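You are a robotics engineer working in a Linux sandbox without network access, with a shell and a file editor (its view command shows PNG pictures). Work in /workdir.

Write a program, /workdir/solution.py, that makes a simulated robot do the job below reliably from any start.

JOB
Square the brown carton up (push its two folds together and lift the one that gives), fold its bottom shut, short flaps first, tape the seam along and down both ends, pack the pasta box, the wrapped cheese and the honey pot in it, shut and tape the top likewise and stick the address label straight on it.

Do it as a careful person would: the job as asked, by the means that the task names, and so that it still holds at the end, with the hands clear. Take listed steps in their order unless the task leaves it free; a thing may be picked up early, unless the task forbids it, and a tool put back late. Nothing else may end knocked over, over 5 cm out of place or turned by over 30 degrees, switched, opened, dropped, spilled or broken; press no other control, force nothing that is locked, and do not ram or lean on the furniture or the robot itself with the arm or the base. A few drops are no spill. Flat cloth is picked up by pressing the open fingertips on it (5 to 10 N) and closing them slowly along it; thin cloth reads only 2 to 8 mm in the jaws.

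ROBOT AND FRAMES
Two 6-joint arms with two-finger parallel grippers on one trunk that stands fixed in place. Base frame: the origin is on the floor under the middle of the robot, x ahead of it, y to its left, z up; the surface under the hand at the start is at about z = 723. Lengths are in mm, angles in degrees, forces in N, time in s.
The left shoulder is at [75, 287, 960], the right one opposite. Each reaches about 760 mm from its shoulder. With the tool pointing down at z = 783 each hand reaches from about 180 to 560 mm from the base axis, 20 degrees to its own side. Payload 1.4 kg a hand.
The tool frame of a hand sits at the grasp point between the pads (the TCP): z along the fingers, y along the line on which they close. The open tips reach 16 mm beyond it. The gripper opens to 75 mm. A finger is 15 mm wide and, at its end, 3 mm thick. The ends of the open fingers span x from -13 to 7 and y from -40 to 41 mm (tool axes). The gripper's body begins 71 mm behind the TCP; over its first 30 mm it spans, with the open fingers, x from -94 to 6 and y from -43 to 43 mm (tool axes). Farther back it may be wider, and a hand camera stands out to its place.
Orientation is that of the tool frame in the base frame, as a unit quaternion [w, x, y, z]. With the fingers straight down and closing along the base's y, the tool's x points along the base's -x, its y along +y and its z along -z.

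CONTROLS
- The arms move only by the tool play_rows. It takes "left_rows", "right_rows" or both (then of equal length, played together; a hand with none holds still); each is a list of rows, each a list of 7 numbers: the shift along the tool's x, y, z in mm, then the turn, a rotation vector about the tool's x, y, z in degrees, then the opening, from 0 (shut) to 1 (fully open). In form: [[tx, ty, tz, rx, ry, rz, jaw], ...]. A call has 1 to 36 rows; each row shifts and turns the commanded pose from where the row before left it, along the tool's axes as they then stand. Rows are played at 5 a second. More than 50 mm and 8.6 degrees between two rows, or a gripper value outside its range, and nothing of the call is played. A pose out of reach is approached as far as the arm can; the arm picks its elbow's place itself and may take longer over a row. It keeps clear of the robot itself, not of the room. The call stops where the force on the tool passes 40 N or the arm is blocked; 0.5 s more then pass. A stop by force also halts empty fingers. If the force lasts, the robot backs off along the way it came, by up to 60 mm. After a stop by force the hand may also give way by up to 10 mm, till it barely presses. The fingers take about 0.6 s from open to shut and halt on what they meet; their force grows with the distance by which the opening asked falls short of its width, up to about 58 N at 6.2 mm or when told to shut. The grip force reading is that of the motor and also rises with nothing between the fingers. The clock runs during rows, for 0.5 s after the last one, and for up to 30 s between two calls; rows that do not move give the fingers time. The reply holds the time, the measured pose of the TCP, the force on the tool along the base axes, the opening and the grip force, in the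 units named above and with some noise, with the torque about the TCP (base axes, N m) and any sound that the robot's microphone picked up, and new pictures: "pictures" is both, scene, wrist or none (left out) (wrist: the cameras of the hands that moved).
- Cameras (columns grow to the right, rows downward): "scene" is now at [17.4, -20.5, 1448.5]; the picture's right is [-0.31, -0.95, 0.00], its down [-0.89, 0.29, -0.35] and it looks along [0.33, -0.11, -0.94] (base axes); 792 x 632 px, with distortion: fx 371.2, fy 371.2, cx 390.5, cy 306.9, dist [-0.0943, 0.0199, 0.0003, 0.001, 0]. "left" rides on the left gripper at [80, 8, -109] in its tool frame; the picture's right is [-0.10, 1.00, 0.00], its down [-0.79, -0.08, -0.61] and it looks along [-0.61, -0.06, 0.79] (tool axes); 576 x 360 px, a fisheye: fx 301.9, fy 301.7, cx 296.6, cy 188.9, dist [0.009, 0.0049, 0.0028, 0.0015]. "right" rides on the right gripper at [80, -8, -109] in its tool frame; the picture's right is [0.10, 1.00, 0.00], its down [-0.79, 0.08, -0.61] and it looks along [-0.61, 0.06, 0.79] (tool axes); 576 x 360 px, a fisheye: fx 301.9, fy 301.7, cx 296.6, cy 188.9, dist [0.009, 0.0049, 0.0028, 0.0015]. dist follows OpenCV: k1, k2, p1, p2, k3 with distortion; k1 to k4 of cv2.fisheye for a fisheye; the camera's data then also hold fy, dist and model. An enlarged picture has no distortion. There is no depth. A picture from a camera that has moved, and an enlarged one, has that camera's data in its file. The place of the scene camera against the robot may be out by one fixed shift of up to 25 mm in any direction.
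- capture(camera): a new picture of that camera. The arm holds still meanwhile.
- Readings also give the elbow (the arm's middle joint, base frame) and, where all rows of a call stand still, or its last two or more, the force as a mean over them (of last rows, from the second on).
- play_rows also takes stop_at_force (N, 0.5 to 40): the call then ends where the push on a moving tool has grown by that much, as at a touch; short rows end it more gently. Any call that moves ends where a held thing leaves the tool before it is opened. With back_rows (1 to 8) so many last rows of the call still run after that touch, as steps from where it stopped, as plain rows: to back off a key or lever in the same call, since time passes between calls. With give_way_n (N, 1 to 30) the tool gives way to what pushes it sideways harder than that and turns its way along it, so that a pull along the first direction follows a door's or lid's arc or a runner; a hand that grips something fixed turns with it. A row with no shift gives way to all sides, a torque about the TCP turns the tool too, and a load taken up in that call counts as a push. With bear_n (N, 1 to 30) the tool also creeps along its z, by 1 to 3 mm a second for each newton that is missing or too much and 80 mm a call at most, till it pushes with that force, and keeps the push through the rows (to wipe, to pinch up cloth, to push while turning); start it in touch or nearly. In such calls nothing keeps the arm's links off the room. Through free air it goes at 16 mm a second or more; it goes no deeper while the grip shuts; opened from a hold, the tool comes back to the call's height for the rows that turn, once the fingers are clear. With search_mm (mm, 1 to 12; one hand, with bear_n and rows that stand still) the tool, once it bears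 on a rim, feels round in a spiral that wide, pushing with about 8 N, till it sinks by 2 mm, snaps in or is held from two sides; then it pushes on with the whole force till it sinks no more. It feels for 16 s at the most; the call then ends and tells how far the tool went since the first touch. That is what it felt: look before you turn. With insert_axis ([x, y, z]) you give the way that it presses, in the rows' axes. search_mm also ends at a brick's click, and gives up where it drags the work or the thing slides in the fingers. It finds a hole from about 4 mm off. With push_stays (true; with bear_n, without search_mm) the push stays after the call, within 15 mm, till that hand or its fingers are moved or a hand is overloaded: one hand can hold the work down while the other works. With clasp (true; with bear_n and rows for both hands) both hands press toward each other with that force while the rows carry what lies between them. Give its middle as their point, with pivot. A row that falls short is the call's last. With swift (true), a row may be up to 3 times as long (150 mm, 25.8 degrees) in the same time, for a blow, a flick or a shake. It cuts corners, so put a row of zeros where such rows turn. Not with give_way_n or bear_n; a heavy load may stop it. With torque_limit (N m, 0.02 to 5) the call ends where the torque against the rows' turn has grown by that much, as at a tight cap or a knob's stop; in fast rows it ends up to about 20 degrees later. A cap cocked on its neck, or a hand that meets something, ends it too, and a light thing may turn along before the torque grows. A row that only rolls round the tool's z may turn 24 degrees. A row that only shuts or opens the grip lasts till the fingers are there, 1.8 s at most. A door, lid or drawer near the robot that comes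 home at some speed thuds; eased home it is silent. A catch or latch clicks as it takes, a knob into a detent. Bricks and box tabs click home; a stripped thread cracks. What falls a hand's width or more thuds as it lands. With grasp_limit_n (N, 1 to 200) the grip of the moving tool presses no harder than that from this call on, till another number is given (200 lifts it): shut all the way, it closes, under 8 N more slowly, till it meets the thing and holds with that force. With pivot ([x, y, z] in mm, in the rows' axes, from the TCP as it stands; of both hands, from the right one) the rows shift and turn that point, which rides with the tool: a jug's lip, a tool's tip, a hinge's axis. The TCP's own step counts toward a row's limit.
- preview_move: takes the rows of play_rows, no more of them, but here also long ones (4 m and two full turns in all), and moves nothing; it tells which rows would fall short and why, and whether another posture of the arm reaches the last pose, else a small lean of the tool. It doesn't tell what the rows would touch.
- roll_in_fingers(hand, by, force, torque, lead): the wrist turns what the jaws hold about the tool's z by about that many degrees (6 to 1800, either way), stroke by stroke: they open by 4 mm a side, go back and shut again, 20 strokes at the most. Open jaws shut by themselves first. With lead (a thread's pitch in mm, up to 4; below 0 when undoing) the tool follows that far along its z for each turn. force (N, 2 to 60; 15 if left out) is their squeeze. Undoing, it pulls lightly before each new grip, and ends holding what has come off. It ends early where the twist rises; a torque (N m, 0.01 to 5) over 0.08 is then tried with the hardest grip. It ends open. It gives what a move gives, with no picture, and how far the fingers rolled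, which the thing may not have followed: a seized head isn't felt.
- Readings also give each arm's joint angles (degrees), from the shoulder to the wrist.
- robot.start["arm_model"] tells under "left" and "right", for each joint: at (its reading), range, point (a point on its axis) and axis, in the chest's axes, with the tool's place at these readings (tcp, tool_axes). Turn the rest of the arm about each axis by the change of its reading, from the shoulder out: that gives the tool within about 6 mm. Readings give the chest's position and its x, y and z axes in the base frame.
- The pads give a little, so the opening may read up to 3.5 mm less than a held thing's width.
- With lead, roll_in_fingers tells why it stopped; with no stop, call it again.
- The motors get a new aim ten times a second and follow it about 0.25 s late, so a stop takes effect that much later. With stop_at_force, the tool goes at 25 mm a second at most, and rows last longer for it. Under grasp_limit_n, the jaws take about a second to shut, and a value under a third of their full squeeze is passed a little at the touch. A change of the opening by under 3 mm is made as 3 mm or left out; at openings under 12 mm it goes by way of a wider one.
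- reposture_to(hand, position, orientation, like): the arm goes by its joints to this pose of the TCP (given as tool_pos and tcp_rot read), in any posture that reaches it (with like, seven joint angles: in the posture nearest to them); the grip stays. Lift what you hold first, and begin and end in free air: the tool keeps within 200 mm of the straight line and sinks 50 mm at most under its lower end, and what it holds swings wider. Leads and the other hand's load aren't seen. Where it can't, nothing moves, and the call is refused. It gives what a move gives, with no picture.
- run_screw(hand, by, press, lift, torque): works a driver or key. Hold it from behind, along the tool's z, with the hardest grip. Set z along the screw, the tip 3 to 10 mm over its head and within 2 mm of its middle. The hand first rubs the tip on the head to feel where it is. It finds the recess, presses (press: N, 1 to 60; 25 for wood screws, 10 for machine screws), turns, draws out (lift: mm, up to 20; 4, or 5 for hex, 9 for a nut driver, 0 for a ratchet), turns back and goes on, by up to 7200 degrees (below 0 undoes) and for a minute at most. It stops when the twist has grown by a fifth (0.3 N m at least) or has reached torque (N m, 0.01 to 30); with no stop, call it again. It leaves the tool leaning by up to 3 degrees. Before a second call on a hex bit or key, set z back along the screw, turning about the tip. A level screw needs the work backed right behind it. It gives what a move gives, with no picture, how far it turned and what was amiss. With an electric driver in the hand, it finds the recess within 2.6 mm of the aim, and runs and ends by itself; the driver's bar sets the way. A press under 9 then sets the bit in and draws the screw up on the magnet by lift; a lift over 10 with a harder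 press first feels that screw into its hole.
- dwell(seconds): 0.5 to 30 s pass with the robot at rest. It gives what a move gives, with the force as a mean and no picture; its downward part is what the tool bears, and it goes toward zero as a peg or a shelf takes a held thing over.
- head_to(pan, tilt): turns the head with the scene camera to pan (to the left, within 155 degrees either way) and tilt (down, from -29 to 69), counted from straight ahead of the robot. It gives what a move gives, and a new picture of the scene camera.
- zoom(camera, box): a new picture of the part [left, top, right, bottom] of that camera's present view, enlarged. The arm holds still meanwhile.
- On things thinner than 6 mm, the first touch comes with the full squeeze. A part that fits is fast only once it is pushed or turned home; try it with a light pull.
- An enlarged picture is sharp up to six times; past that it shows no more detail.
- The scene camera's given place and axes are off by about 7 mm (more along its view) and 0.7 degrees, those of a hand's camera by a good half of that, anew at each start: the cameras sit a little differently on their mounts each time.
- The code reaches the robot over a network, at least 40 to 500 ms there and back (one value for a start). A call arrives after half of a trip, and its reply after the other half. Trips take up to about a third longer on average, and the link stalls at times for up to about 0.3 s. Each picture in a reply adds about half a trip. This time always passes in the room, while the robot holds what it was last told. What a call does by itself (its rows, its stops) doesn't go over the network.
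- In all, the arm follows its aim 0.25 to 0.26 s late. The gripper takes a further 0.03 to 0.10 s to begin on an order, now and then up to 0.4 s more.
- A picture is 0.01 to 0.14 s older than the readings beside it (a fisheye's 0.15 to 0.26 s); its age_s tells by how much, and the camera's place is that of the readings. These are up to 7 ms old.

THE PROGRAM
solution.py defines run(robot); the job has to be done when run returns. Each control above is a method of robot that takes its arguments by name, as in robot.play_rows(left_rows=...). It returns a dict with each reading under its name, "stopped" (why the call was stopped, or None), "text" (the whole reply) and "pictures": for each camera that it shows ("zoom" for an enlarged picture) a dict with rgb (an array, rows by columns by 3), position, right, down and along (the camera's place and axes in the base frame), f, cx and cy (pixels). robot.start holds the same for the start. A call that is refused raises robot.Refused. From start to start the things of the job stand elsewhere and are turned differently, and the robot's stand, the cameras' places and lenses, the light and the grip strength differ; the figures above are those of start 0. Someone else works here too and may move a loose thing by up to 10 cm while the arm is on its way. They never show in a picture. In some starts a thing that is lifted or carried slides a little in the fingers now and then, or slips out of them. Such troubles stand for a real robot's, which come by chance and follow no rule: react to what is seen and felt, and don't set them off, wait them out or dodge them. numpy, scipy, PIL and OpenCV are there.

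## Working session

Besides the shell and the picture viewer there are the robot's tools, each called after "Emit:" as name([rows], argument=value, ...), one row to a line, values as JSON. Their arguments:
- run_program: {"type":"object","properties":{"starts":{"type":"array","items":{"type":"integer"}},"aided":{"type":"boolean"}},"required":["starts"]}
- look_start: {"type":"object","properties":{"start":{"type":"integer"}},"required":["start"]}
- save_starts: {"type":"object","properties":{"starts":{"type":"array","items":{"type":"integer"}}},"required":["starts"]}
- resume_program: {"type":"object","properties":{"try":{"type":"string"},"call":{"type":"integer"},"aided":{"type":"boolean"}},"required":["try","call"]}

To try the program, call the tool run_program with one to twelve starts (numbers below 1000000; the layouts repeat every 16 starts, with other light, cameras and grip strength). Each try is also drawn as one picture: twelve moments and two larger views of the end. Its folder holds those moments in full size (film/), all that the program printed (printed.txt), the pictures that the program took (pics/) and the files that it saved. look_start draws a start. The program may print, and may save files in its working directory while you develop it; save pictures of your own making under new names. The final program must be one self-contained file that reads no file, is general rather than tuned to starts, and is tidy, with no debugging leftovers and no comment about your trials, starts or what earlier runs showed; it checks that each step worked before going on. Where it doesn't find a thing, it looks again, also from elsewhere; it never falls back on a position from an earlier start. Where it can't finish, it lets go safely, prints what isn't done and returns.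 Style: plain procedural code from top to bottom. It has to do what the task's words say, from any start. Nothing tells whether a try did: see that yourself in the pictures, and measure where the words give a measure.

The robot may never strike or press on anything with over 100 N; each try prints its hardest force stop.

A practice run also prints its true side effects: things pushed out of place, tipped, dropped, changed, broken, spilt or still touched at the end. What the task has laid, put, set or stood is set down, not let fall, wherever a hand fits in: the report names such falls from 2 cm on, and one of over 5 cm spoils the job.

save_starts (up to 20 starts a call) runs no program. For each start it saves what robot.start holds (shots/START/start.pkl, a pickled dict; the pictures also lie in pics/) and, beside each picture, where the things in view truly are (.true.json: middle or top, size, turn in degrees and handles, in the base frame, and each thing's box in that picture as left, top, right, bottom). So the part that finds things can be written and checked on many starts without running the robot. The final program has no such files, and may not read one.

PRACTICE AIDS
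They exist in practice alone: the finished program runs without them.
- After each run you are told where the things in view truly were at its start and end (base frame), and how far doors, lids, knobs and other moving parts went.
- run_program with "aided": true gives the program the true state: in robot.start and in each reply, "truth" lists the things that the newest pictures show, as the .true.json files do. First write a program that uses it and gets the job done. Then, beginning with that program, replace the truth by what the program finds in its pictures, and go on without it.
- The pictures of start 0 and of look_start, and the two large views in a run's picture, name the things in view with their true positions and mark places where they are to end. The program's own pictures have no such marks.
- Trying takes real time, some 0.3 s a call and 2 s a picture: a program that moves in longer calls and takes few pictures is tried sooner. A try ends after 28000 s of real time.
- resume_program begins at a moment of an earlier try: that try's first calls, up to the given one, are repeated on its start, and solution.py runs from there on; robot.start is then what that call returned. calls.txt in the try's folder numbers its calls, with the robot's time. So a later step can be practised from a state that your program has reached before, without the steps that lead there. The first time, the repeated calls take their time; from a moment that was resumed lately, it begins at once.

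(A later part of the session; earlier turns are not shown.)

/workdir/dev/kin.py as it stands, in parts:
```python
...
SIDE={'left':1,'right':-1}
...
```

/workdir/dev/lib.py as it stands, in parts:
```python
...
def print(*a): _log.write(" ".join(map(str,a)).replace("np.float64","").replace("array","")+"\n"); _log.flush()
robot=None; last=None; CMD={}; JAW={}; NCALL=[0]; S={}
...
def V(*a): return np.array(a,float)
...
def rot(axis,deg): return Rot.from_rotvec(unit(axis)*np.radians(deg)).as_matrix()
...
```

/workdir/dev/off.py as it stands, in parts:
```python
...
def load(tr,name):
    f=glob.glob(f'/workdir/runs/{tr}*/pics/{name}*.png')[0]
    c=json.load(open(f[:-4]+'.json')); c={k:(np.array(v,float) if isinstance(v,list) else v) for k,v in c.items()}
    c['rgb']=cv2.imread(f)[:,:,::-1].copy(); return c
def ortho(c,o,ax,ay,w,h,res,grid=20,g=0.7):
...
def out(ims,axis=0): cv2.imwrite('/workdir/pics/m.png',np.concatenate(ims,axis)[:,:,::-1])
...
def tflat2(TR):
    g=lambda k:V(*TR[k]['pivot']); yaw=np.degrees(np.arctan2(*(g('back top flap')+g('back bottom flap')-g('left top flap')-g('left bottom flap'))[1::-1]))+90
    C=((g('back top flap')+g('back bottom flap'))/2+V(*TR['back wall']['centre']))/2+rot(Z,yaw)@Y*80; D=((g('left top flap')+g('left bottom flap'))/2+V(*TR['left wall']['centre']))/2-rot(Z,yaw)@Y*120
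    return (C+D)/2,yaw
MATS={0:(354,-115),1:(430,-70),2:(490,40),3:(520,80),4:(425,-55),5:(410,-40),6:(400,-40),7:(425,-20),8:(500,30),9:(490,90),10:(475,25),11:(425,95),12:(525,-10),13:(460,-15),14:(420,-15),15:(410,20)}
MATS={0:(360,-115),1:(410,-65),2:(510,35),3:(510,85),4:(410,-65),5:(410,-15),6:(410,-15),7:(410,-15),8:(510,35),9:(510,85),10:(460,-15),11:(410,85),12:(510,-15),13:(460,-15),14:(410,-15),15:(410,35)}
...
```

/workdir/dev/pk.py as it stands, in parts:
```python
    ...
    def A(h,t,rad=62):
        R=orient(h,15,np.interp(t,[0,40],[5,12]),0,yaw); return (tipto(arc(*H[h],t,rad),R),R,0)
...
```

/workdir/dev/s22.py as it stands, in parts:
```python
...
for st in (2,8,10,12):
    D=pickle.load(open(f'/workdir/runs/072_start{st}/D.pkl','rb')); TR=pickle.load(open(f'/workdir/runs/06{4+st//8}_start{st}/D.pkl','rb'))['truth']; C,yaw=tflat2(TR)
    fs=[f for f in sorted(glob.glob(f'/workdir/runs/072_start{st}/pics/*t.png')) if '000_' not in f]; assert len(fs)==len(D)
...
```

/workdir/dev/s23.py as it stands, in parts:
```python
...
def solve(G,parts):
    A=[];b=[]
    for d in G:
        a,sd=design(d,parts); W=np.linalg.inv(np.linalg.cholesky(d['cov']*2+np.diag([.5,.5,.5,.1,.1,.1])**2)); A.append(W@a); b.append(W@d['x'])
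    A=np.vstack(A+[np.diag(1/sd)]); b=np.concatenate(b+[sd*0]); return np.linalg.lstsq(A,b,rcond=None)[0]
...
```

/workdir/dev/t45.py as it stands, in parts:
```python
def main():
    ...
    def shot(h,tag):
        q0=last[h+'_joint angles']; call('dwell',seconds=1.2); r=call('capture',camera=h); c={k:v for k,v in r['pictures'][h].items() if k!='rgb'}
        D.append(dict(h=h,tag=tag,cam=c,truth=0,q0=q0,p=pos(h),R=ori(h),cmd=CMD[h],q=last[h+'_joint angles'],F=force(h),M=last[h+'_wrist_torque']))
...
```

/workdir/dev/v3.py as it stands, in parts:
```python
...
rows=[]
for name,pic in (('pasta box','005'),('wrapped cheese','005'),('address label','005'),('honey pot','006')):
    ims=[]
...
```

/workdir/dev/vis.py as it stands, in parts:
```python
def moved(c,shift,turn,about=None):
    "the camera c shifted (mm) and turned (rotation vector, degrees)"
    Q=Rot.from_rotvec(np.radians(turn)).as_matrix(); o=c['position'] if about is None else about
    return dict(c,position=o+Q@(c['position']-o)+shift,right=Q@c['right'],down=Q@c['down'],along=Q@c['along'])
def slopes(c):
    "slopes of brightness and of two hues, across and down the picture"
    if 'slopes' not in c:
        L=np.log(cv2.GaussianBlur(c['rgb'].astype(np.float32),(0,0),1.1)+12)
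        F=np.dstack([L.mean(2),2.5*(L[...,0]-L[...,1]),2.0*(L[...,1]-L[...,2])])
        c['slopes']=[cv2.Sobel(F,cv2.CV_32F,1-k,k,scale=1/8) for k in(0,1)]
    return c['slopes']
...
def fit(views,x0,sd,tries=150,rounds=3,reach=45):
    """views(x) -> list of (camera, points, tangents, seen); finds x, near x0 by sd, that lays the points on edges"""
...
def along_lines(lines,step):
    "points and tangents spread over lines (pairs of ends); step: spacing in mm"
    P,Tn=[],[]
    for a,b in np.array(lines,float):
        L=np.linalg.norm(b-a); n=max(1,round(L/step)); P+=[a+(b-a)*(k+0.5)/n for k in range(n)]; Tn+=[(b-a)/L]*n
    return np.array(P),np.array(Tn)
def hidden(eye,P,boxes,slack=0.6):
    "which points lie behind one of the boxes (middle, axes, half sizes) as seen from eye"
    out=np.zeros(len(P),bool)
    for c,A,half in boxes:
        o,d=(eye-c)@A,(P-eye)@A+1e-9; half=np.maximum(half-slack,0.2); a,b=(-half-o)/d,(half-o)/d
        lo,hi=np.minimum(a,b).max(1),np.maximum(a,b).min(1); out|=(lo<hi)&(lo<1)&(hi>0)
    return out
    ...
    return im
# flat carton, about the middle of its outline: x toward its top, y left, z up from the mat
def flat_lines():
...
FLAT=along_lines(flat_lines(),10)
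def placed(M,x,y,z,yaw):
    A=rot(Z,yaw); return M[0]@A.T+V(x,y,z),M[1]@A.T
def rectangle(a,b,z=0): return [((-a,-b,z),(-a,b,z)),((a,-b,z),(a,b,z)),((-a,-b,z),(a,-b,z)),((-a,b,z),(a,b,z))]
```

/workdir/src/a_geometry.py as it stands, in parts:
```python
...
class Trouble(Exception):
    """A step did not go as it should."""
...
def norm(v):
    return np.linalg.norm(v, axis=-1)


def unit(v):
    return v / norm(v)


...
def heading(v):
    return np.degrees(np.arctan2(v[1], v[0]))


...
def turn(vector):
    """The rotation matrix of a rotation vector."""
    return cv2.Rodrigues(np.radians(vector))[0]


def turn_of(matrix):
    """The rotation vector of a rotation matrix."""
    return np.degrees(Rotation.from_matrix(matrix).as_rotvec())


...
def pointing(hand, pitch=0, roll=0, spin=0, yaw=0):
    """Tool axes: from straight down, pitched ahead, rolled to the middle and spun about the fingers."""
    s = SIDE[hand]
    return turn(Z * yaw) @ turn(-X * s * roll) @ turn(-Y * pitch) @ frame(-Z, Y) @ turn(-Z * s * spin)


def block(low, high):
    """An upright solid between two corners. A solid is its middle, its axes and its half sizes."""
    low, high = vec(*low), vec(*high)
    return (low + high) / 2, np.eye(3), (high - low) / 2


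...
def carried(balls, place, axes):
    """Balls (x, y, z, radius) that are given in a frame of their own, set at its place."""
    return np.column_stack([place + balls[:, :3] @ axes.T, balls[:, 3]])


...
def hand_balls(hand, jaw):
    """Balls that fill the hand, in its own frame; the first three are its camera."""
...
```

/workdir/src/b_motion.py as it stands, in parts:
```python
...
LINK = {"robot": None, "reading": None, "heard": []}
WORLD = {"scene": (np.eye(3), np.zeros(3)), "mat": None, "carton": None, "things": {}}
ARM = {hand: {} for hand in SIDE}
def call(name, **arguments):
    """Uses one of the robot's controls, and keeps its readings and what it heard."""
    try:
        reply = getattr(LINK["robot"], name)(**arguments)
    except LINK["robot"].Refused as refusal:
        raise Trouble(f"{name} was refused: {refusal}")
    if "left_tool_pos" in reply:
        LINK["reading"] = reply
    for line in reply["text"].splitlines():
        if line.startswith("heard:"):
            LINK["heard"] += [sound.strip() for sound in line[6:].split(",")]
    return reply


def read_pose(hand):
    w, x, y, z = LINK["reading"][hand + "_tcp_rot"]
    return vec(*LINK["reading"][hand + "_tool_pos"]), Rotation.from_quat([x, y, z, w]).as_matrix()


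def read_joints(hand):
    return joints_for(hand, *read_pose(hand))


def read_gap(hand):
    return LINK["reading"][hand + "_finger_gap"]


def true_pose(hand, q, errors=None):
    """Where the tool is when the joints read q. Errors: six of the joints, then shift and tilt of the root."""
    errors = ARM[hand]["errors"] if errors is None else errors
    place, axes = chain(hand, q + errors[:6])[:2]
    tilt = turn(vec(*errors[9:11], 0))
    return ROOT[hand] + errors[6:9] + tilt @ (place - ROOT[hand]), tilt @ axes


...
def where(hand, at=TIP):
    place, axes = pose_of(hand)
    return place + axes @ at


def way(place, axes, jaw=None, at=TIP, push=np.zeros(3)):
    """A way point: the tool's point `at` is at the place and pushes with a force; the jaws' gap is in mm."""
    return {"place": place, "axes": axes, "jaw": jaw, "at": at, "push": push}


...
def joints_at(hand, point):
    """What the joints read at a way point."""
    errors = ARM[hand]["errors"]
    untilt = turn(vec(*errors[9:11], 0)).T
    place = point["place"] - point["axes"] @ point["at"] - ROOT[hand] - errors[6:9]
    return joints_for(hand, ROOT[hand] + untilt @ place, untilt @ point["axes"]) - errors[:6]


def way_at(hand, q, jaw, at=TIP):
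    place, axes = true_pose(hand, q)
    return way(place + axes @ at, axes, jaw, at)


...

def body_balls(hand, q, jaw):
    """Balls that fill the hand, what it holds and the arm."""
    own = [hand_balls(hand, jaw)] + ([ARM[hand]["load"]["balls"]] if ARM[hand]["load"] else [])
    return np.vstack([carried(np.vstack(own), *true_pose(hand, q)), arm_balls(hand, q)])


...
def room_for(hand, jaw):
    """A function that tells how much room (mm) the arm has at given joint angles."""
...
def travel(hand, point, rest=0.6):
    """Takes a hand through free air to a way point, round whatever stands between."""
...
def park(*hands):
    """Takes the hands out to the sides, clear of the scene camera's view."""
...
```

```bash
cd /workdir/dev; df -h /workdir | tail -1; cat > v4.py <<'E'
exec(open('/workdir/dev/off.py').read()); exec(open('vis.py').read())
def scene(st):
    tr=f'06{4+st//8}_start{st}'; TR=pickle.load(open(f'/workdir/runs/{tr}/D.pkl','rb'))['truth']; c=load(tr,'004_zoom'); C,yaw=tflat2(TR); slopes(c)
    UM=along_lines(rectangle(175,225),10); A=placed(FLAT,C[0],C[1],723,yaw); B=placed(UM,*MATS[st],723,0); P,Tn=np.vstack([A[0],B[0]]),np.vstack([A[1],B[1]])
    def views(x,vis):
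        k=moved(c,x[:3],x[3:]); s=np.ones(len(P),bool); s[len(A[0]):]=~hidden(k['position'],B[0],[(V(C[0],C[1],729),rot(Z,yaw),V(137,208,8))]); return [(k,P,Tn,s)]
    x,q,n=fit(views,np.zeros(6),[15,15,12,.7,.7,.7],tries=400,reach=70,rounds=4); return tr,TR,x,q
if __name__=='__main__':
  ims=[]
  for st in (10,7,0):
    tr,TR,x,q=scene(st); c=moved(load(tr,'006_zoom'),x[:3],x[3:]); e=TR['red tape gun']; G=rot(Z,e['yaw']); H=V(*e['handles'][0])
    o=H+G@V(100,0,0); o[2]=760; ims.append(ortho(c,o,G@X,-G@Y,400,200,0.5,grid=20 if st!=7 else 0)); print(st,q,H,c['position'])
  tr,TR,x,q=scene(10); c=moved(load(tr,'005_zoom'),x[:3],x[3:]); r=[]
  for n,z in (('wrapped cheese',760),('address label',795)):
    e=TR[n]; G=rot(Z,e['yaw']); r.append(ortho(c,V(*e['centre'][:2],z),G@X,-G@Y,200,200,0.5,grid=20))
  ims.append(np.concatenate(r,1))
  out([np.concatenate(ims[:2],1),np.concatenate(ims[2:],1)])
E
python3 v4.py
```

```text
/dev/vda        252G  2.8G   79G   4% /
10 0.8763032382312288 [ 351. -354.  749.] [  29.1  -21.4 1460. ]
7 0.8318529381360851 [ 315. -337.  749.] [  35.5    1.3 1447.5]
0 0.8634020669774193 [ 265. -437.  749.] [  45.2   -4.5 1466.6]
```

View /workdir/pics/m.png

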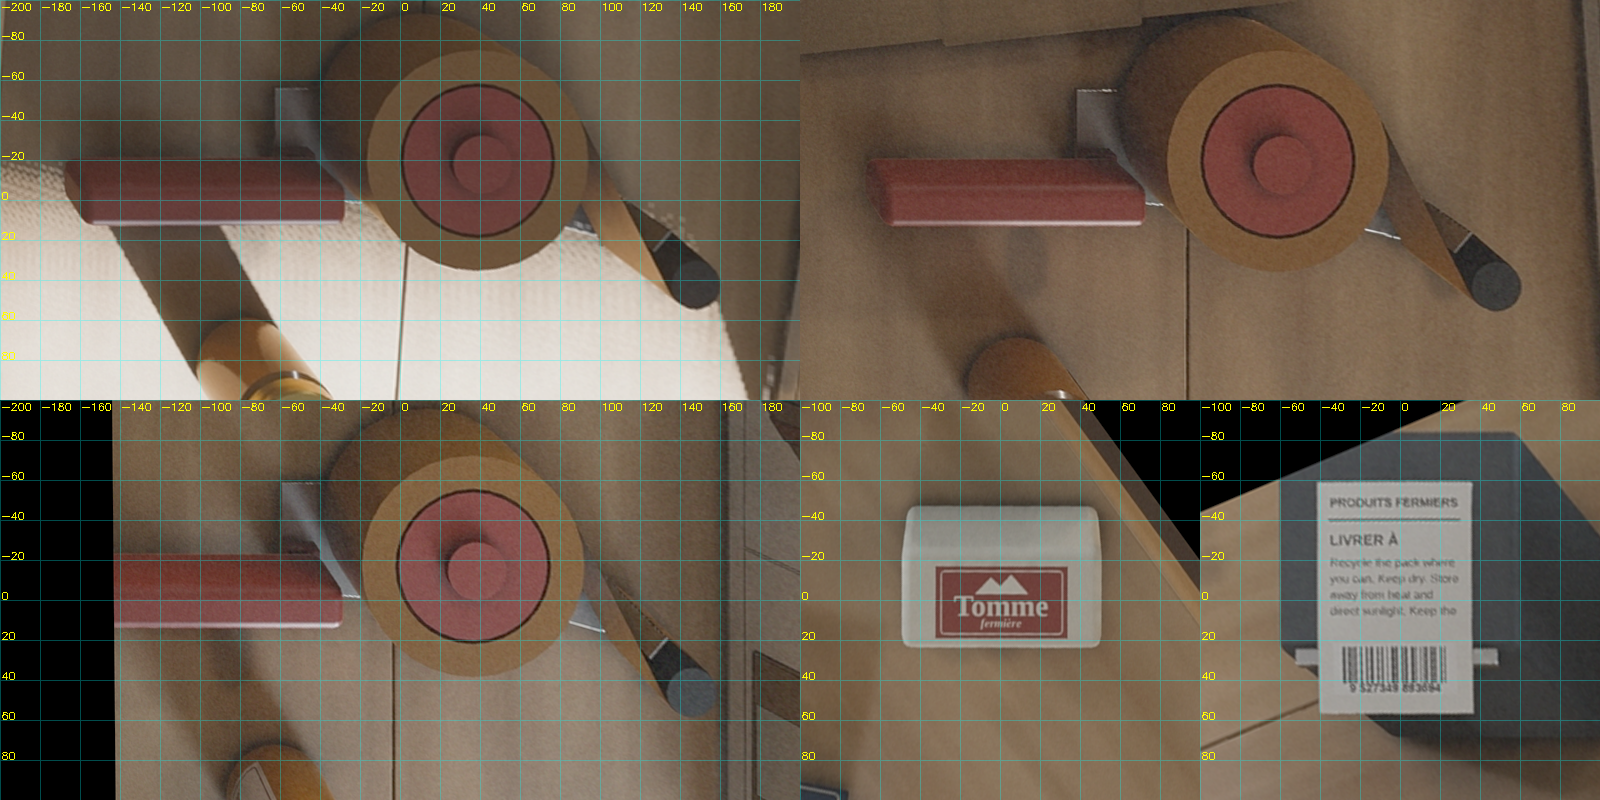

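```bash
cd /workdir/src && cat > c_seeing.py <<'E'
# ---------------------------------------------------------------- pictures

def picture_from(data, hand=None):
    """A picture with its camera set where it truly is, its slopes, and the parts of the robot in its way."""
    eye, axes = vec(*data["position"]), np.column_stack([data["right"], data["down"], data["along"]])
    light = np.log(cv2.GaussianBlur(data["rgb"].astype(np.float32), (0, 0), 1.1) + 12)
    channels = np.dstack([light.mean(2), 2.5 * (light[..., 0] - light[..., 1]), 2 * (light[..., 1] - light[..., 2])])
    balls = {h: body_balls(h, read_joints(h), read_gap(h), loaded=False) for h in SIDE}
    picture = {"light": light, "slopes": [cv2.Sobel(channels, cv2.CV_32F, 1 - k, k, scale=1 / 8) for k in (0, 1)],
               "size": vec(*light.shape[1::-1]), "focal": vec(data["f"], data.get("fy", data["f"])),
               "centre": vec(data["cx"], data["cy"]), "dist": data.get("dist"), "fisheye": data.get("model") == "fisheye"}
    if hand is None:
        picture.update(eye=WORLD["scene"][0] @ eye + WORLD["scene"][1], axes=WORLD["scene"][0] @ axes)
    else:
        place, tool = read_pose(hand)
        picture.update(hand=hand, joints=read_joints(hand), mount=(tool.T @ (eye - place), tool.T @ axes))
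        picture["eye"], picture["axes"] = hand_camera(picture, ARM[hand]["errors"])
        balls[hand] = balls[hand][3:]
    return {**picture, "robot": np.vstack(list(balls.values()))}


def hand_camera(picture, errors):
    """Place and axes of a hand's camera; the last six errors are those of its mount."""
    place, tool = true_pose(picture["hand"], picture["joints"], errors)
    return place + tool @ (picture["mount"][0] + errors[11:14]), tool @ turn(errors[14:17]) @ picture["mount"][1]


def project(picture, points):
    seen = (points - picture["eye"]) @ picture["axes"]
    flat, k = seen[..., :2], picture["dist"]
    if picture["fisheye"]:
        radius = norm(flat)[..., None] + 1e-9
        angle = np.arctan2(radius, seen[..., 2:])
        flat = flat / radius * angle * np.polyval([*k[::-1], 1], angle ** 2)
    else:
        flat = flat / np.maximum(seen[..., 2:], 1)
        if k is not None and len(k):
            flat = flat * np.polyval([k[1], k[0], 1], (flat ** 2).sum(-1, keepdims=True))
    return picture["centre"] + picture["focal"] * flat


def scene_picture(place, half):
    """An enlarged picture from the scene camera that reaches `half` mm to either side of a place."""
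    whole = WORLD["view"]
    reach = np.minimum(half * whole["focal"][0] / ((place - whole["eye"]) @ whole["axes"][:, 2]), whole["size"] / 2 - 1)
    middle = np.clip(project(whole, place), reach, whole["size"] - reach)
    box = [int(v) for v in (*(middle - reach), *(middle + reach))]
    return picture_from(call("zoom", camera="scene", box=box)["pictures"]["zoom"])


def hand_picture(hand):
    return picture_from(call("capture", camera=hand)["pictures"][hand], hand)


def in_view(picture, points, solids):
    """Which points are in the picture, and behind neither the solids nor the robot."""
    pixels, rays = project(picture, points), points - picture["eye"]
    seen = (pixels > 3).all(1) & (pixels < picture["size"] - 4).all(1) & (rays @ picture["axes"][:, 2] > 10)
    for middle, axes, half in solids:
        start, step, half = (picture["eye"] - middle) @ axes, rays @ axes + 1e-9, np.maximum(half - 0.8, 0.05)
        a, b = (-half - start) / step, (half - start) / step
        enter, leave = np.minimum(a, b).max(1), np.maximum(a, b).min(1)
        seen &= (enter >= leave) | (enter > 1 - 2 / norm(rays)) | (leave < 0)
    to_balls, length = picture["robot"][:, :3] - picture["eye"], norm(rays)[:, None]
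    along = rays / length @ to_balls.T
    nearest = np.clip(along, 0, length)
    return seen & ((to_balls ** 2).sum(1) - 2 * nearest * along + nearest ** 2 > (picture["robot"][:, 3] + 3) ** 2).all(1)


def normals_in(picture, points, tangents):
    """The pixels of edge points, and the edges' normals there."""
    pixels = project(picture, points)
    run = project(picture, points + tangents) - pixels
    return pixels, run[:, ::-1] * (1, -1) / (norm(run)[:, None] + 1e-9)


def clearness(slope):
    slope = np.maximum(slope, 0)
    return slope ** 2 / (slope ** 2 + 0.02 ** 2)


def edge_peaks(picture, pixels, normals, reach, count):
    """Offsets (px) and clearness of the clearest edges along the normals through the pixels."""
    steps, tangents = np.arange(-reach - 1, reach + 2), normals[:, ::-1] * (-1, 1)
    spots = pixels[:, None] + normals[:, None] * steps[:, None]
    gx, gy = (np.mean([cv2.remap(slope, (spots + side * tangents[:, None]).astype(np.float32), None, cv2.INTER_LINEAR)
                       for side in (-3, 0, 3)], 0) for slope in picture["slopes"])
    across, along = (norm(gx * d[:, 0, None, None] + gy * d[:, 1, None, None]) for d in (normals, tangents))
    before, here, after = across[:, :-2], across[:, 1:-1], across[:, 2:]
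    height = np.where((here > before) & (here >= after), here - 1.5 * along[:, 1:-1], 0)
    offset = np.clip(steps[1:-1] + 0.5 * (before - after) / np.minimum(before - 2 * here + after, -1e-9), -reach, reach)
    best = np.argsort(-height, 1)[:, :count]
    return np.take_along_axis(offset, best, 1), clearness(np.take_along_axis(height, best, 1))


def fit(picture, model, guess, spread, tries=150):
    """Finds the values, within about `spread` of the guess, that lay a model's edges on those in the picture.

    model(values) gives edge points, their tangents and the solids that may hide them. The result holds
    the values, their covariance, the count of points in view and the share of these that met an edge.
    """
    dice, eye = np.random.default_rng(0), np.eye(len(guess))
    found = np.zeros(len(guess))
    for stage, (widest, starts) in enumerate(((70, tries), (25, tries // 2), (6, 8), (4, 8))):
        values = guess + found * spread
        points, tangents, solids = model(values)
        seen = in_view(picture, points, solids)
        if seen.sum() < 8:
            return {"values": values, "covariance": np.diag(spread ** 2), "count": 0, "share": 0.0}
        pixels, normals = normals_in(picture, points[seen], tangents[seen])
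        gain = np.column_stack([((project(picture, model(values + 0.01 * spread * e)[0][seen]) - pixels) * normals).sum(1)
                                for e in eye]) / 0.01
        reach = int(np.clip(2.2 * np.percentile(norm(gain), 75), 4, widest))
        offsets, clear = edge_peaks(picture, pixels, normals, reach, 7 if stage < 2 else 3)
        squares = (gain[:, :, None] * gain[:, None, :]).reshape(len(gain), -1)
        trials = dice.normal(size=(starts, len(guess)))
        trials *= (1, dice.random(trials.shape) < 0.3, 0.05, 0.03)[stage]
        trials[0] = 0
        for blur in ((7, 7, 5, 5, 3.5, 3.5, 2.5, 2.5, 1.8, 1.8), (4, 3, 2.5, 2.5, 1.8, 1.8), (2.5, 1.8, 1.3, 1.3, 1.3))[min(stage, 2)]:
            weights = clear * np.exp(-0.5 * ((offsets - (trials @ gain.T)[..., None]) / blur) ** 2)
            targets, weights = offsets[np.arange(len(gain)), weights.argmax(2)], weights.max(2)
            best = (weights.sum(1) - ((trials + found) ** 2).sum(1)).argmax()
            firmness = (weights @ squares).reshape(-1, *eye.shape) / blur ** 2 + 2 * eye
            trials = np.linalg.solve(firmness, ((weights * targets) @ gain / blur ** 2 - 2 * found)[..., None])[..., 0]
        found = found + trials[best]
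    return {"values": guess + found * spread, "covariance": np.linalg.inv(firmness[best]) * np.outer(spread, spread),
            "count": int(seen.sum()), "share": float(weights[best].mean())}


def edge_maps(picture, slack):
    """For eight directions, how clear an edge runs that way within `slack` pixels of each pixel."""
    gx, gy = picture["slopes"]
    xx, xy, yy = (cv2.blur((a * b).sum(2), (3, 3)) for a, b in ((gx, gx), (gx, gy), (gy, gy)))
    maps = []
    for angle in np.arange(8) * 22.5:
        across = np.maximum(xx * cos(angle) ** 2 + xy * sin(2 * angle) + yy * sin(angle) ** 2, 0)
        clear = clearness(np.sqrt(across) - 2.5 * np.sqrt(np.maximum(xx + yy - across, 0))).astype(np.float32)
        maps.append(cv2.GaussianBlur(cv2.dilate(clear, np.ones((slack + 1,) * 2)), (0, 0), 0.4 * slack + 0.3))
    return np.array(maps)


def direction_of(normals):
    return np.round(heading(normals.T) / 22.5).astype(int) % 8


def pixel_values(picture, layers, layer, points):
    """The values of the given layers at the points' pixels; NaN outside the picture."""
    pixels = project(picture, points) + 0.5
    inside = ((pixels > 0) & (pixels < picture["size"])).all(-1)
    pixels = (pixels * inside[..., None]).astype(int)
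    return np.where(inside, layers[layer, pixels[..., 1], pixels[..., 0]], np.nan)


def mean_seen(values, unseen):
    return np.nan_to_num(values, nan=unseen).mean(-1)


def colour_contrast(picture, colour, inside, outside):
    """How far, from 0 to 1, the points inside have more of a colour than those outside."""
    layer = (picture["light"] @ colour)[None]
    more = pixel_values(picture, layer, 0, inside) - pixel_values(picture, layer, 0, outside)
    return mean_seen(np.clip(more, -0.5, 1), 0)


def search(picture, model, middle, reach, yaws, step, paint=None, count=3):
    """The places and turns, within `reach` of the middle, at which a model suits the picture best.

    model(x, y, yaw) gives edges as for fit, and paint(x, y, yaw) what colour_contrast takes.
    """
    xs, ys = (np.arange(-(r // step), r // step + 1) * step for r in np.broadcast_to(reach, 2))
    shifts = np.array([(x, y, 0) for x in xs for y in ys], float)[:, None]
    maps = edge_maps(picture, int(step * picture["focal"][0] / norm(vec(*middle[:2], MAT_Z) - picture["eye"])) + 1)
    scores = []
    for yaw in yaws:
        points, tangents, solids = model(*middle[:2], yaw)
        seen = in_view({**picture, "robot": picture["robot"][:0], "centre": picture["centre"] + 5e3,
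                        "size": picture["size"] + 1e4}, points, solids)
        points, tangents = points[seen], tangents[seen]
        direction = direction_of(normals_in(picture, points, tangents)[1])
        scores.append(mean_seen(pixel_values(picture, maps, direction, points + shifts), 0.1))
        if paint:
            colour, inside, outside = paint(*middle[:2], yaw)
            scores[-1] += colour_contrast(picture, colour, inside + shifts, outside + shifts)
    scores, spots = np.array(scores), []
    for _ in range(count):
        k, i = np.unravel_index(scores.argmax(), scores.shape)
        spots.append(vec(*(middle[:2] + shifts[i, 0, :2]), yaws[k]))
        scores[np.ix_(np.abs(np.array(yaws) - yaws[k]) < 12, norm(shifts[:, 0] - shifts[i, 0]) < 3.5 * step)] = -9
    return spots


# ---------------------------------------------------------------- shapes

def lines(ends, spacing=9):
    """Points and tangents spread along lines."""
    points, tangents = [], []
    for a, b in np.array(ends, float):
        count = max(1, round(norm(b - a) / spacing))
        points += [a + (b - a) * (k + 0.5) / count for k in range(count)]
        tangents += [unit(b - a)] * count
    return np.array(points), np.array(tangents)


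def rectangle(a, b, z, x=0):
    corners = [(x - a, -b, z), (x + a, -b, z), (x + a, b, z), (x - a, b, z)]
    return list(zip(corners, corners[1:] + corners[:1]))


def circle(x, y, z, radius, count=24):
    corners = [(x + radius * cos(a), y + radius * sin(a), z) for a in np.arange(count) * 360 / count]
    return list(zip(corners, corners[1:] + corners[:1]))


def post(x, y, low, high, radius):
    """Solids that together come close to an upright cylinder."""
    return [(vec(x, y, (low + high) / 2), turn(Z * a), vec(0.96 * radius, 0.28 * radius, (high - low) / 2)) for a in range(0, 180, 30)]


def cuboid(a, b, height):
    return rectangle(a, b, 0) + rectangle(a, b, height) + [((x, y, 0), (x, y, height)) for x in (-a, a) for y in (-b, b)]


def shape(edges, solids, colour, inside, outside, spacing=9):
    return {"edges": lines(edges, spacing), "solids": solids, "colour": vec(*colour),
            "inside": np.array(inside, float), "outside": np.array(outside, float)}


def ring(a, b, z, x=0, y=0):
    """Twelve points round a rectangle."""
    return [(x + a * i, y + b * j, z) for i in (-1, -0.33, 0.33, 1) for j in (-1, -0.33, 0.33, 1) if max(abs(i), abs(j)) == 1]


def flat_carton_edges():
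    edges = [((-50, -202, 10), (50, -202, 10)), ((-50, 202, 5), (50, 202, 5))]
    for s in (-1, 1):
        edges += [((s * 133.3, -197, 13), (s * 133.3, 37, 13)), ((s * 129.3, 44, 12), (s * 129.3, 198, 7.5)),
                  ((s * 53, -198, 13), (s * 130, -198, 13)), ((s * 50, 199, 7), (s * 126, 199, 7)),
                  ((s * 55, 37, 13), (s * 130, 37, 13)), ((s * 52, 43, 12), (s * 126, 43, 12))]
    return edges


ROLL, ROLLER, ROLLER_RADIUS = vec(127.5, 26.5, 29), vec(234.5, -34, 29), 12.0
SHAPES = {
    "mat": shape(rectangle(175, 225, 0), [], (-4, 4, 0), ring(165, 215, 0), ring(185, 235, 0), 10),
    "flat carton": shape(flat_carton_edges(), [block((-137, -208, -2), (137, 208, 5))], (4, -4, 0),
                         ring(120, 190, 12), ring(145, 215, 0), 10),
    "pasta box": shape(cuboid(55, 26, 60), [block((-55, -26, 0), (55, 26, 60))], (-1.3, 0, 1.3),
                       ring(44, 17, 60), ring(85, 65, 30), 6),
    "wrapped cheese": shape(rectangle(33, 18, 40) + rectangle(48.5, 23.5, 38.5), [block((-47, -22, 0), (47, 22, 38))],
                            (1.7, -1.7, 0), ring(24, 13, 40), ring(42, 21.5, 40), 6),
    "honey pot": shape(circle(0, 0, 63, 25) + circle(0, 0, 53, 25) + circle(0, 0, 2, 25), post(0, 0, 0, 63, 25),
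                       (1, 1, -2), ring(13, 13, 63)[::2] + ring(13, 13, 25)[::2], ring(55, 55, 30), 6),
    "tape gun": shape(circle(*ROLL[:2], 55, 37.5) + circle(*ROLL[:2], 55, 54) + circle(*ROLL[:2], 58, 14.5, 10)
                      + circle(*ROLLER[:2], 55, ROLLER_RADIUS, 10)
                      + [((-58, y, z), (60, y, z)) for y, z in ((-10, 43), (10, 15))],
                      [block((-61, -9, 16), (65, 9, 42)), block((200, -44, 3), (246, -5, 54))] + post(*ROLL[:2], 0, 55, 54),
                      (2.5, -2.5, 0), ring(19, 19, 55, *ROLL[:2])[::2] + ring(50, 4, 44)[::2],
                      ring(50, 50, 55, *ROLL[:2])[::2] + ring(70, 45, 29)[::2]),
    "label": shape(rectangle(57, 38, 75) + rectangle(59, 60, 74, 26)[:3],
                   [block((-33, -60, 0), (85, 60, 73))], (0.4, 0.4, 0.4), ring(36, 34, 75, 17), ring(45, 50, 75, 27), 7),
}


def placed(name, place, axes):
    """The edge points, tangents and solids of a thing at a pose."""
    points, tangents = SHAPES[name]["edges"]
    solids = [(place + axes @ middle, axes @ own, half) for middle, own, half in SHAPES[name]["solids"]]
    return place + points @ axes.T, tangents @ axes.T, solids


def painted(name, place, axes):
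    return SHAPES[name]["colour"], *(place + SHAPES[name][part] @ axes.T for part in ("inside", "outside"))


def locate(picture, name, middle, reach, yaws, step=5, floor=TABLE_Z, behind=()):
    """Looks for a thing that stands near the middle; gives its place, its turn and how well it fits."""
    def pose(x, y, yaw):
        return vec(x, y, floor), turn(Z * yaw)

    def model(*values):
        points, tangents, solids = placed(name, *pose(*values))
        return points, tangents, solids + list(behind)

    found = []
    for spot in search(picture, lambda *v: placed(name, *pose(*v)), middle, reach, yaws, step, lambda *v: painted(name, *pose(*v))):
        result = fit(picture, lambda v: model(*v), spot, vec(step, step, 4 if len(yaws) > 1 else 0.5), 40)
        place, axes = pose(*result["values"])
        found.append({"place": place, "axes": axes, "yaw": result["values"][2], "solids": placed(name, place, axes)[2],
                      "share": result["share"], "count": result["count"],
                      "colour": float(colour_contrast(picture, *painted(name, place, axes)))})
    return max(found, key=lambda thing: thing["share"] * min(1, thing["count"] / 30) + thing["colour"])


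E
python3 - <<'E'
s=open('/workdir/src/b_motion.py').read()
s=s.replace('''def body_balls(hand, q, jaw):
    """Balls that fill the hand, what it holds and the arm."""
    own = [hand_balls(hand, jaw)] + ([ARM[hand]["load"]["balls"]] if ARM[hand]["load"] else [])''','''def body_balls(hand, q, jaw, loaded=True):
    """Balls that fill the hand, what it holds and the arm."""
    own = [hand_balls(hand, jaw)] + ([ARM[hand]["load"]["balls"]] if loaded and ARM[hand]["load"] else [])''')
open('/workdir/src/b_motion.py','w').write(s)
E
cat > /workdir/dev/new.py <<'E'
"offline: loads the new sources"
import glob,json,pickle,sys,time,os
for _f in sorted(glob.glob('/workdir/src/[a-y]_*.py')): exec(compile(open(_f).read(),_f,'exec'))
np.set_printoptions(precision=1,suppress=True,linewidth=220)
def raw(f):
    c=json.load(open(f[:-4]+'.json')); c['rgb']=cv2.imread(f)[:,:,::-1].copy(); return c
def blank():
    for h in SIDE: ARM[h].update(errors=np.zeros(17),trim=np.zeros(6),load=None)
    WORLD['scene']=(np.eye(3),np.zeros(3))
def set_reading(**poses):
    r=LINK['reading']=LINK['reading'] or {}
    for h,(p,R,g) in poses.items():
        x,y,z,w=Rotation.from_matrix(R).as_quat(); r.update({h+'_tool_pos':list(p),h+'_tcp_rot':[w,x,y,z],h+'_finger_gap':g})
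def parked(): set_reading(**{h:(vec(330,520*s,1010),pointing(h,10,yaw=35*s),75) for h,s in SIDE.items()})
def rgb_of(pic): return (255*(np.clip(np.exp(pic['light'])-12,0,255)/255)**0.7).astype(np.uint8)
def overlay(pic,pts,solids=(),size=400,pad=30,mark=True):
    seen=in_view(pic,pts,solids); uv=project(pic,pts); ok=uv[seen] if seen.sum()>3 else uv; lo,hi=ok.min(0)-pad,ok.max(0)+pad; c=(lo+hi)/2; s=size/(hi-lo).max()
    im=cv2.warpAffine(rgb_of(pic),np.array([[s,0,size/2-s*c[0]],[0,s,size/2-s*c[1]]]),(size,size),flags=cv2.INTER_AREA)
    for u,v in (uv[seen]-c)*s+size/2:
        if mark: cv2.circle(im,(int(u*8),int(v*8)),8,(255,255,0),-1,cv2.LINE_AA,3)
    return im
def sheet(ims,cols=4,labels=None):
    for i,l in enumerate(labels or []): cv2.putText(ims[i],str(l),(3,13),0,0.45,(0,255,255))
    ims=list(ims)+[ims[0]*0]*(-len(ims)%cols)
    cv2.imwrite('/workdir/pics/m.png',np.vstack([np.hstack(ims[i:i+cols]) for i in range(0,len(ims),cols)])[:,:,::-1])
MATS={0:(360,-115),1:(410,-65),2:(510,35),3:(510,85),4:(410,-65),5:(410,-15),6:(410,-15),7:(410,-15),8:(510,35),9:(510,85),10:(460,-15),11:(410,85),12:(510,-15),13:(460,-15),14:(410,-15),15:(410,35)}
def layout(st): return pickle.load(open(f'/workdir/runs/06{4+st//8}_start{st}/D.pkl','rb'))['truth']
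def true_flat(TR):
    g=lambda k:vec(*TR[k]['pivot']); yaw=heading(g('back top flap')+g('back bottom flap')-g('left top flap')-g('left bottom flap'))+90; v=turn(Z*yaw)@Y
    C=((g('back top flap')+g('back bottom flap'))/2+vec(*TR['back wall']['centre']))/2+v*80; D=((g('left top flap')+g('left bottom flap'))/2+vec(*TR['left wall']['centre']))/2-v*120
    return vec(*((C+D)/2)[:2],MAT_Z),yaw
blank()
E
cat > /workdir/dev/n1.py <<'E'
exec(open('/workdir/dev/new.py').read()); parked()
ims=[];lab=[]
for st in range(16):
    TR=layout(st); d=f'/workdir/runs/06{4+st//8}_start{st}/pics/'; WORLD['scene']=(np.eye(3),np.zeros(3)); t=time.time()
    p=picture_from(raw(d+'004_zoom.png')); C,yaw=true_flat(TR)
    f=locate(p,'flat carton',vec(430,0),(160,180),np.arange(-40,41,2.5),6,MAT_Z); m=locate(p,'mat',vec(430,0),(160,180),np.arange(-6,7,2),6,MAT_Z,f['solids'])
    print(st,'flat',f['place'][:2]-C[:2],'%.1f %.2f %.2f'%(f['yaw']-yaw,f['share'],f['colour']),'mat',m['place'][:2]-MATS[st],'%.1f %.2f %d %.2f'%(m['yaw'],m['share'],m['count'],m['colour']),'%.1fs'%(time.time()-t))
E
python3 /workdir/dev/n1.py
```

```text
0 flat [-7.5 -7.8] -0.6 0.86 0.75 mat [-6.4 -7.9] -0.6 0.80 120 0.42 2.3s
1 flat [21.8 -8.5] 0.4 0.78 0.55 mat [20.9 -8.7] 0.5 0.90 121 0.63 2.2s
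2 flat [-23.7  10.2] 0.1 0.75 0.58 mat [-25.1  11.1] -0.0 0.86 127 0.70 2.2s
3 flat [10.3 -1.1] 0.4 0.67 0.66 mat [8.1 0.4] 0.2 0.57 134 0.80 2.2s
4 flat [19.3 11.3] -0.1 0.88 0.53 mat [19.7 12.3] 0.2 0.71 115 0.66 2.1s
5 flat [ -0.3 -23.7] -0.8 0.55 0.58 mat [  0.1 -26.5] -0.5 0.75 127 0.75 2.1s
6 flat [-21.3 -23.3] -0.3 0.74 0.60 mat [-23.  -23.1] -0.6 0.64 121 0.70 2.1s
7 flat [9.2 1.9] -1.5 0.38 0.58 mat [14.5  3. ] -0.2 0.82 98 0.57 2.2s
8 flat [ -8.1 -10.4] 0.1 0.90 0.99 mat [ -9.3 -10.6] 0.1 0.93 160 1.00 2.2s
9 flat [-22.4   4.1] -0.3 0.48 0.50 mat [-24.6   3.4] -0.4 0.52 142 0.68 2.2s
10 flat [16.3 36.8] -0.2 0.62 0.60 mat [14.3 36.2] 0.0 0.67 133 0.84 2.1s
11 flat [15.3  5.2] -0.6 0.49 0.65 mat [10.5  5.4] -0.4 0.62 119 0.52 2.1s
12 flat [20.7  9.3] 0.2 0.71 0.57 mat [24.4  9.6] 0.4 0.70 118 0.82 2.1s
13 flat [20.2  4.3] -0.6 0.89 0.99 mat [19.   4.6] -0.5 0.74 160 1.00 2.1s
14 flat [10.8 -6.9] 0.1 0.84 1.00 mat [ 9.1 -6.8] 0.2 0.61 160 1.00 2.0s
15 flat [  6.3 -16.7] -0.1 0.56 0.69 mat [  3.6 -17.9] -0.4 0.57 154 1.00 2.1s
```

```bash
cd /workdir/src && cat > d_calibrate.py <<'E'
# ---------------------------------------------------------------- bringing cameras and arms to agree

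# Expected size and spread of an arm's errors: joints, root shift, root tilt, camera shift, camera turn.
USUAL_ERRORS = vec(0, 0.7, 0, 0, 0, 0, 0, 0, -4, 0, -0.9, 0, 0, 0, 0, 0, 0)
ERROR_SPREAD = vec(1.2, 1.2, 1.5, 3, 3, 3, 7, 7, 7, 0.7, 0.7, 3.5, 3.5, 3.5, 0.4, 0.4, 0.4)
# Pitch, roll, spin and height of the fingertips for the pictures that an arm is measured by.
MEASURING_POSES = ((15, 0, 0, 900), (25, 30, -20, 960), (15, 50, 10, 930), (20, 45, -50, 880), (12, 25, -90, 930),
                   (0, 10, -60, 860), (30, 10, -70, 900), (0, -15, 0, 850), (-5, 20, 30, 890), (35, 0, 20, 850))


def bench_edges(mat, flat):
    """Edges of the mat and of the flat carton on it; each is given by x, y and yaw."""
    a, b = (placed(name, vec(x, y, MAT_Z), turn(Z * yaw)) for name, (x, y, yaw) in (("mat", mat), ("flat carton", flat)))
    return np.vstack([a[0], b[0]]), np.vstack([a[1], b[1]]), b[2]


def jolted(edges, about, values):
    """Edges shifted by the first three values and turned about a place by the other three."""
    points, tangents, solids = edges
    axes = turn(values[3:])
    origin = about + values[:3] - axes @ about
    return origin + points @ axes.T, tangents @ axes.T, [(origin + axes @ m, axes @ a, half) for m, a, half in solids]


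def shift_scene(about, values):
    axes, (old_axes, old_shift) = turn(values[3:]), WORLD["scene"]
    WORLD["scene"] = axes @ old_axes, about + values[:3] + axes @ (old_shift - about)


def find_bench():
    """Finds the mat and the flat carton; their known sizes give the scene camera's height and tilt."""
    for half in (480, 650):
        picture = scene_picture(vec(430, 0, MAT_Z), half)
        flat = locate(picture, "flat carton", vec(430, 0), half / 2.4, np.arange(-45, 46, 3), 7, MAT_Z)
        mat = locate(picture, "mat", vec(430, 0), half / 2.4, np.arange(-6, 7, 2), 7, MAT_Z, flat["solids"])
        about = mat["place"]
        picture = scene_picture((about + flat["place"]) / 2, 330)
        guess = vec(*about[:2], mat["yaw"], *flat["place"][:2], flat["yaw"], 0, 0, 0)
        result = fit(picture, lambda v: jolted(bench_edges(v[:3], v[3:6]), about, vec(0, 0, *v[6:], 0)),
                     guess, vec(4, 4, 0.7, 4, 4, 0.7, 12, 0.7, 0.7), 400)
        if result["share"] > 0.55:
            values = result["values"]
            shift_scene(about, -vec(0, 0, *values[6:], 0))
            return values[:3], values[3:6]
    raise Trouble("the mat with the flat carton is not to be seen")


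def measuring_pose(hand, camera, edges, pitch, roll, spin, height):
    """Of the safe places for a hand held thus, the one from which its camera sees most of the edges."""
    room, best, most = room_for(hand, JAW_SPAN), None, 40
    for x in range(260, 561, 50):
        for y in range(-40, 321, 60):
            point = way(vec(x, y * SIDE[hand], height), pointing(hand, pitch, roll, spin), JAW_SPAN)
            q = joints_at(hand, point)
            if room(q) > 30:
                eye, axes = hand_camera({**camera, "joints": q}, ARM[hand]["errors"])
                view = {**camera, "eye": eye, "axes": axes, "robot": body_balls(hand, q, JAW_SPAN)[3:]}
                worth = (in_view(view, edges[0], edges[2]) * np.minimum(1, 300 / norm(edges[0] - eye)) ** 2).sum()
                if worth > most:
                    best, most = point, worth
    return best


def sight(picture, errors, edges, spread, tries):
    """Where the edges seem to lie in a hand's picture, as a jolt about its fingertips."""
    eye, axes = hand_camera(picture, errors)
    place, tool = true_pose(picture["hand"], picture["joints"], errors)
    about = place + tool @ TIP
    steep = (eye[2] - MAT_Z) / norm(edges[0] - eye) > 0.3
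    near = edges[0][steep], edges[1][steep], edges[2]
    view = {**picture, "eye": eye, "axes": axes, "robot": carried(hand_balls(picture["hand"], JAW_SPAN)[3:], place, tool)}
    result = fit(view, lambda v: jolted(near, about, v), np.zeros(6), spread, tries)
    noise = 2 * result["covariance"] + np.diag([0.6 ** 2] * 3 + [0.15 ** 2] * 3)
    return {**result, "picture": picture, "eye": eye, "axes": axes, "about": about, "weigh": np.linalg.inv(np.linalg.cholesky(noise))}


def solve_errors(pictures, edges, middle):
    """Both arms' errors, and the jolt that takes the scene camera's frame to theirs; then the share of pictures that agree."""
    usual = np.r_[USUAL_ERRORS, USUAL_ERRORS, 0, 0, 0]
    spread = np.r_[ERROR_SPREAD, ERROR_SPREAD, 25, 25, 0.7]

    def split(values):
        return {"left": values[:17], "right": values[17:34]}, vec(*values[34:36], 0, 0, 0, values[36])

    def misses(values, sights, base):
        errors, jolt = split(values)
        more = jolt - base
        for seen in sights:
            eye, axes = hand_camera(seen["picture"], errors[seen["picture"]["hand"]])
            back = seen["axes"] @ axes.T
            about = middle + jolt[:3] + turn(more[3:]) @ (seen["about"] - middle - base[:3])
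            yield seen["weigh"] @ (np.r_[seen["eye"] + back @ (about - eye) - seen["about"],
                                         turn_of(back @ turn(more[3:]))] - seen["values"])

    def residuals(values, sights, base):
        softened = [miss / (1 + miss @ miss / 20) ** 0.4 for miss in misses(values, sights, base)]
        return np.concatenate([(values - usual) / spread] + softened)

    values = usual
    for leeway, tries in ((vec(17, 17, 8, 2.5, 2.5, 2.5), 500), (vec(4, 4, 3, 1, 1, 1), 100)):
        errors, base = split(values)
        sights = [sight(p, errors[p["hand"]], jolted(edges, middle, base), leeway, tries) for p in pictures]
        sights = [seen for seen in sights if seen["share"] > 0.5 and seen["count"] > 50]
        values = least_squares(residuals, values, x_scale=spread, max_nfev=25, args=(sights, base)).x
    agreeing = [seen["picture"]["hand"] for seen, miss in zip(sights, misses(values, sights, base)) if norm(miss) < 6]
    return *split(values), min(agreeing.count(hand) for hand in SIDE)


def calibrate():
    """Measures both arms against the mat and the flat carton, with the cameras on the hands."""
    park()
    WORLD["view"] = picture_from(call("head_to", pan=0, tilt=58)["pictures"]["scene"])
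    mat, flat = find_bench()
    WORLD["mat"], edges, pictures = vec(*mat[:2], MAT_Z), bench_edges(mat, flat), []
    for hand in SIDE:
        camera = hand_picture(hand)
        for pose in MEASURING_POSES:
            point = measuring_pose(hand, camera, edges, *pose)
            if point:
                travel(hand, point, rest=1.2)
                pictures.append(hand_picture(hand))
        park(hand)
    errors, jolt, agreeing = solve_errors(pictures, edges, WORLD["mat"])
    if agreeing < 5:
        raise Trouble("the hands' pictures do not agree")
    shift_scene(WORLD["mat"], jolt)
    WORLD["mat"] = WORLD["mat"] + jolt[:3]
    for hand in SIDE:
        q = joints_at(hand, aim(hand))
        ARM[hand]["errors"] = errors[hand]
        ARM[hand]["aim"] = way_at(hand, q, JAW_SPAN)


E
cat > /workdir/dev/n2.py <<'E'
exec(open('/workdir/dev/new.py').read())
for st in (2,8,10,12):
    blank(); parked(); TR=layout(st); C,yaw=true_flat(TR); d=f'/workdir/runs/06{4+st//8}_start{st}/pics/'
    scene_picture=lambda *a:picture_from(raw(d+'004_zoom.png')); t=time.time()
    mat,flat=find_bench(); print(st,'mat',mat-[*MATS[st],0],'flat',flat-[*C[:2],yaw],turn_of(WORLD['scene'][0]).round(2),'%.1fs'%(time.time()-t))
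    D=pickle.load(open(f'/workdir/runs/072_start{st}/D.pkl','rb')); fs=[f for f in sorted(glob.glob(f'/workdir/runs/072_start{st}/pics/*t.png')) if '000_' not in f]
    for h in SIDE: ARM[h]['errors']=USUAL_ERRORS
    P={h:[] for h in SIDE}
    for f,e in zip(fs,D):
        if len(P[e['h']])<26: set_reading(**{e['h']:(e['p'],e['R'],75)}); P[e['h']].append(picture_from(raw(f),e['h']))
    M=vec(*mat[:2],MAT_Z); edges=bench_edges(mat,flat); t=time.time()
    errors,jolt,n=solve_errors(P['left'][:10]+P['right'][:10],edges,M); print('   jolt',jolt,'mat now',(M+jolt[:3])[:2]-MATS[st],n,'%.1fs'%(time.time()-t))
    for h in SIDE:
        S=[sight(p,errors[h],jolted(edges,M,jolt),vec(4,4,3,1,1,1),100) for p in P[h][10:]]; S=[s for s in S if s['share']>0.6 and s['count']>80]
        print('  ',h[0],errors[h],len(S),'rms',np.sqrt(np.mean([s['values']**2 for s in S],0)))
E
python3 /workdir/dev/n2.py
```

```text
2 mat [-26.1   9.9   0.3] flat [-25.   10.1   0.2] [-0.6 -0.4  0. ] 2.2s
   jolt [26.1 -8.2  0.   0.   0.  -0.1] mat now [0.  1.6] 10 5.1s
   l [-0.2  0.3  0.2 -0.1 -0.2 -2.2 -1.7  0.5 -5.1  0.2 -1.  -0.4  2.4 -2.  -0.3 -0.8 -0. ] 16 rms [1.  0.9 1.  0.1 0.2 0.2]
   r [ 0.2  0.4 -0.1  0.   0.3  3.1 -0.3  0.2 -5.  -0.4 -0.7  5.7  1.  -8.8  0.2 -0.2  0. ] 16 rms [1.  1.  0.5 0.2 0.3 0.2]
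8 mat [ -9.3 -10.    0. ] flat [ -8.1 -10.1  -0.1] [0.5 0.1 0. ] 2.2s
   jolt [18.4  4.9  0.   0.   0.  -0.1] mat now [ 9.1 -5.1] 10 5.2s
   l [-0.7  0.3  0.5 -1.9 -2.4  0.6  1.9 -1.2  0.4  0.1 -0.7 -0.4  2.5 -4.5 -0.1 -0.4 -0.1] 16 rms [0.9 0.8 0.7 0.2 0.1 0.2]
   r [ 0.3  0.  -0.3 -2.2  2.1 -4.6 -3.4  0.8 -4.5  0.1 -0.4  0.2  2.1 -8.1 -0.1  0.1 -0.1] 16 rms [0.8 1.1 0.8 0.1 0.3 0.1]
10 mat [12.6 36.6  0.2] flat [13.5 36.2  0.2] [-0.9  0.1  0. ] 2.0s
   jolt [-10.2 -37.    0.    0.    0.   -0.5] mat now [ 2.4 -0.4] 10 4.8s
   l [  0.4   0.3  -0.6  -2.8   0.7   1.2 -10.4   2.2  -1.8   0.2  -0.4   0.8   2.6  -2.   -0.   -0.3  -0.1] 16 rms [0.7 0.9 0.6 0.2 0.2 0.2]
   r [-0.8  0.8  0.1  2.3 -2.5 -1.3 11.2  0.7 -7.2 -0.3 -1.2 -3.   4.5 -0.1 -0.1 -0.  -0.1] 16 rms [1.  1.1 0.6 0.1 0.3 0.1]
12 mat [19.3  9.1 -0. ] flat [18.8  9.   0. ] [0.4 0.4 0. ] 2.0s
   jolt [-17.3 -11.    0.    0.    0.   -0.2] mat now [ 2.  -1.8] 10 5.1s
   l [ 0.3  0.4 -0.1 -0.1  1.4 -1.2 -0.7 -3.8 -6.2  0.2 -1.1  2.4 -2.   1.3  0.  -0.3  0.1] 16 rms [0.6 1.  0.9 0.2 0.1 0.2]
   r [ 0.6 -0.2  0.3  0.9  2.8 -3.5  2.1  4.7 -8.2  0.1 -0.9  2.1  0.5 -3.9  0.  -0.  -0.1] 16 rms [1.2 1.1 1.1 0.2 0.3 0.1]
```

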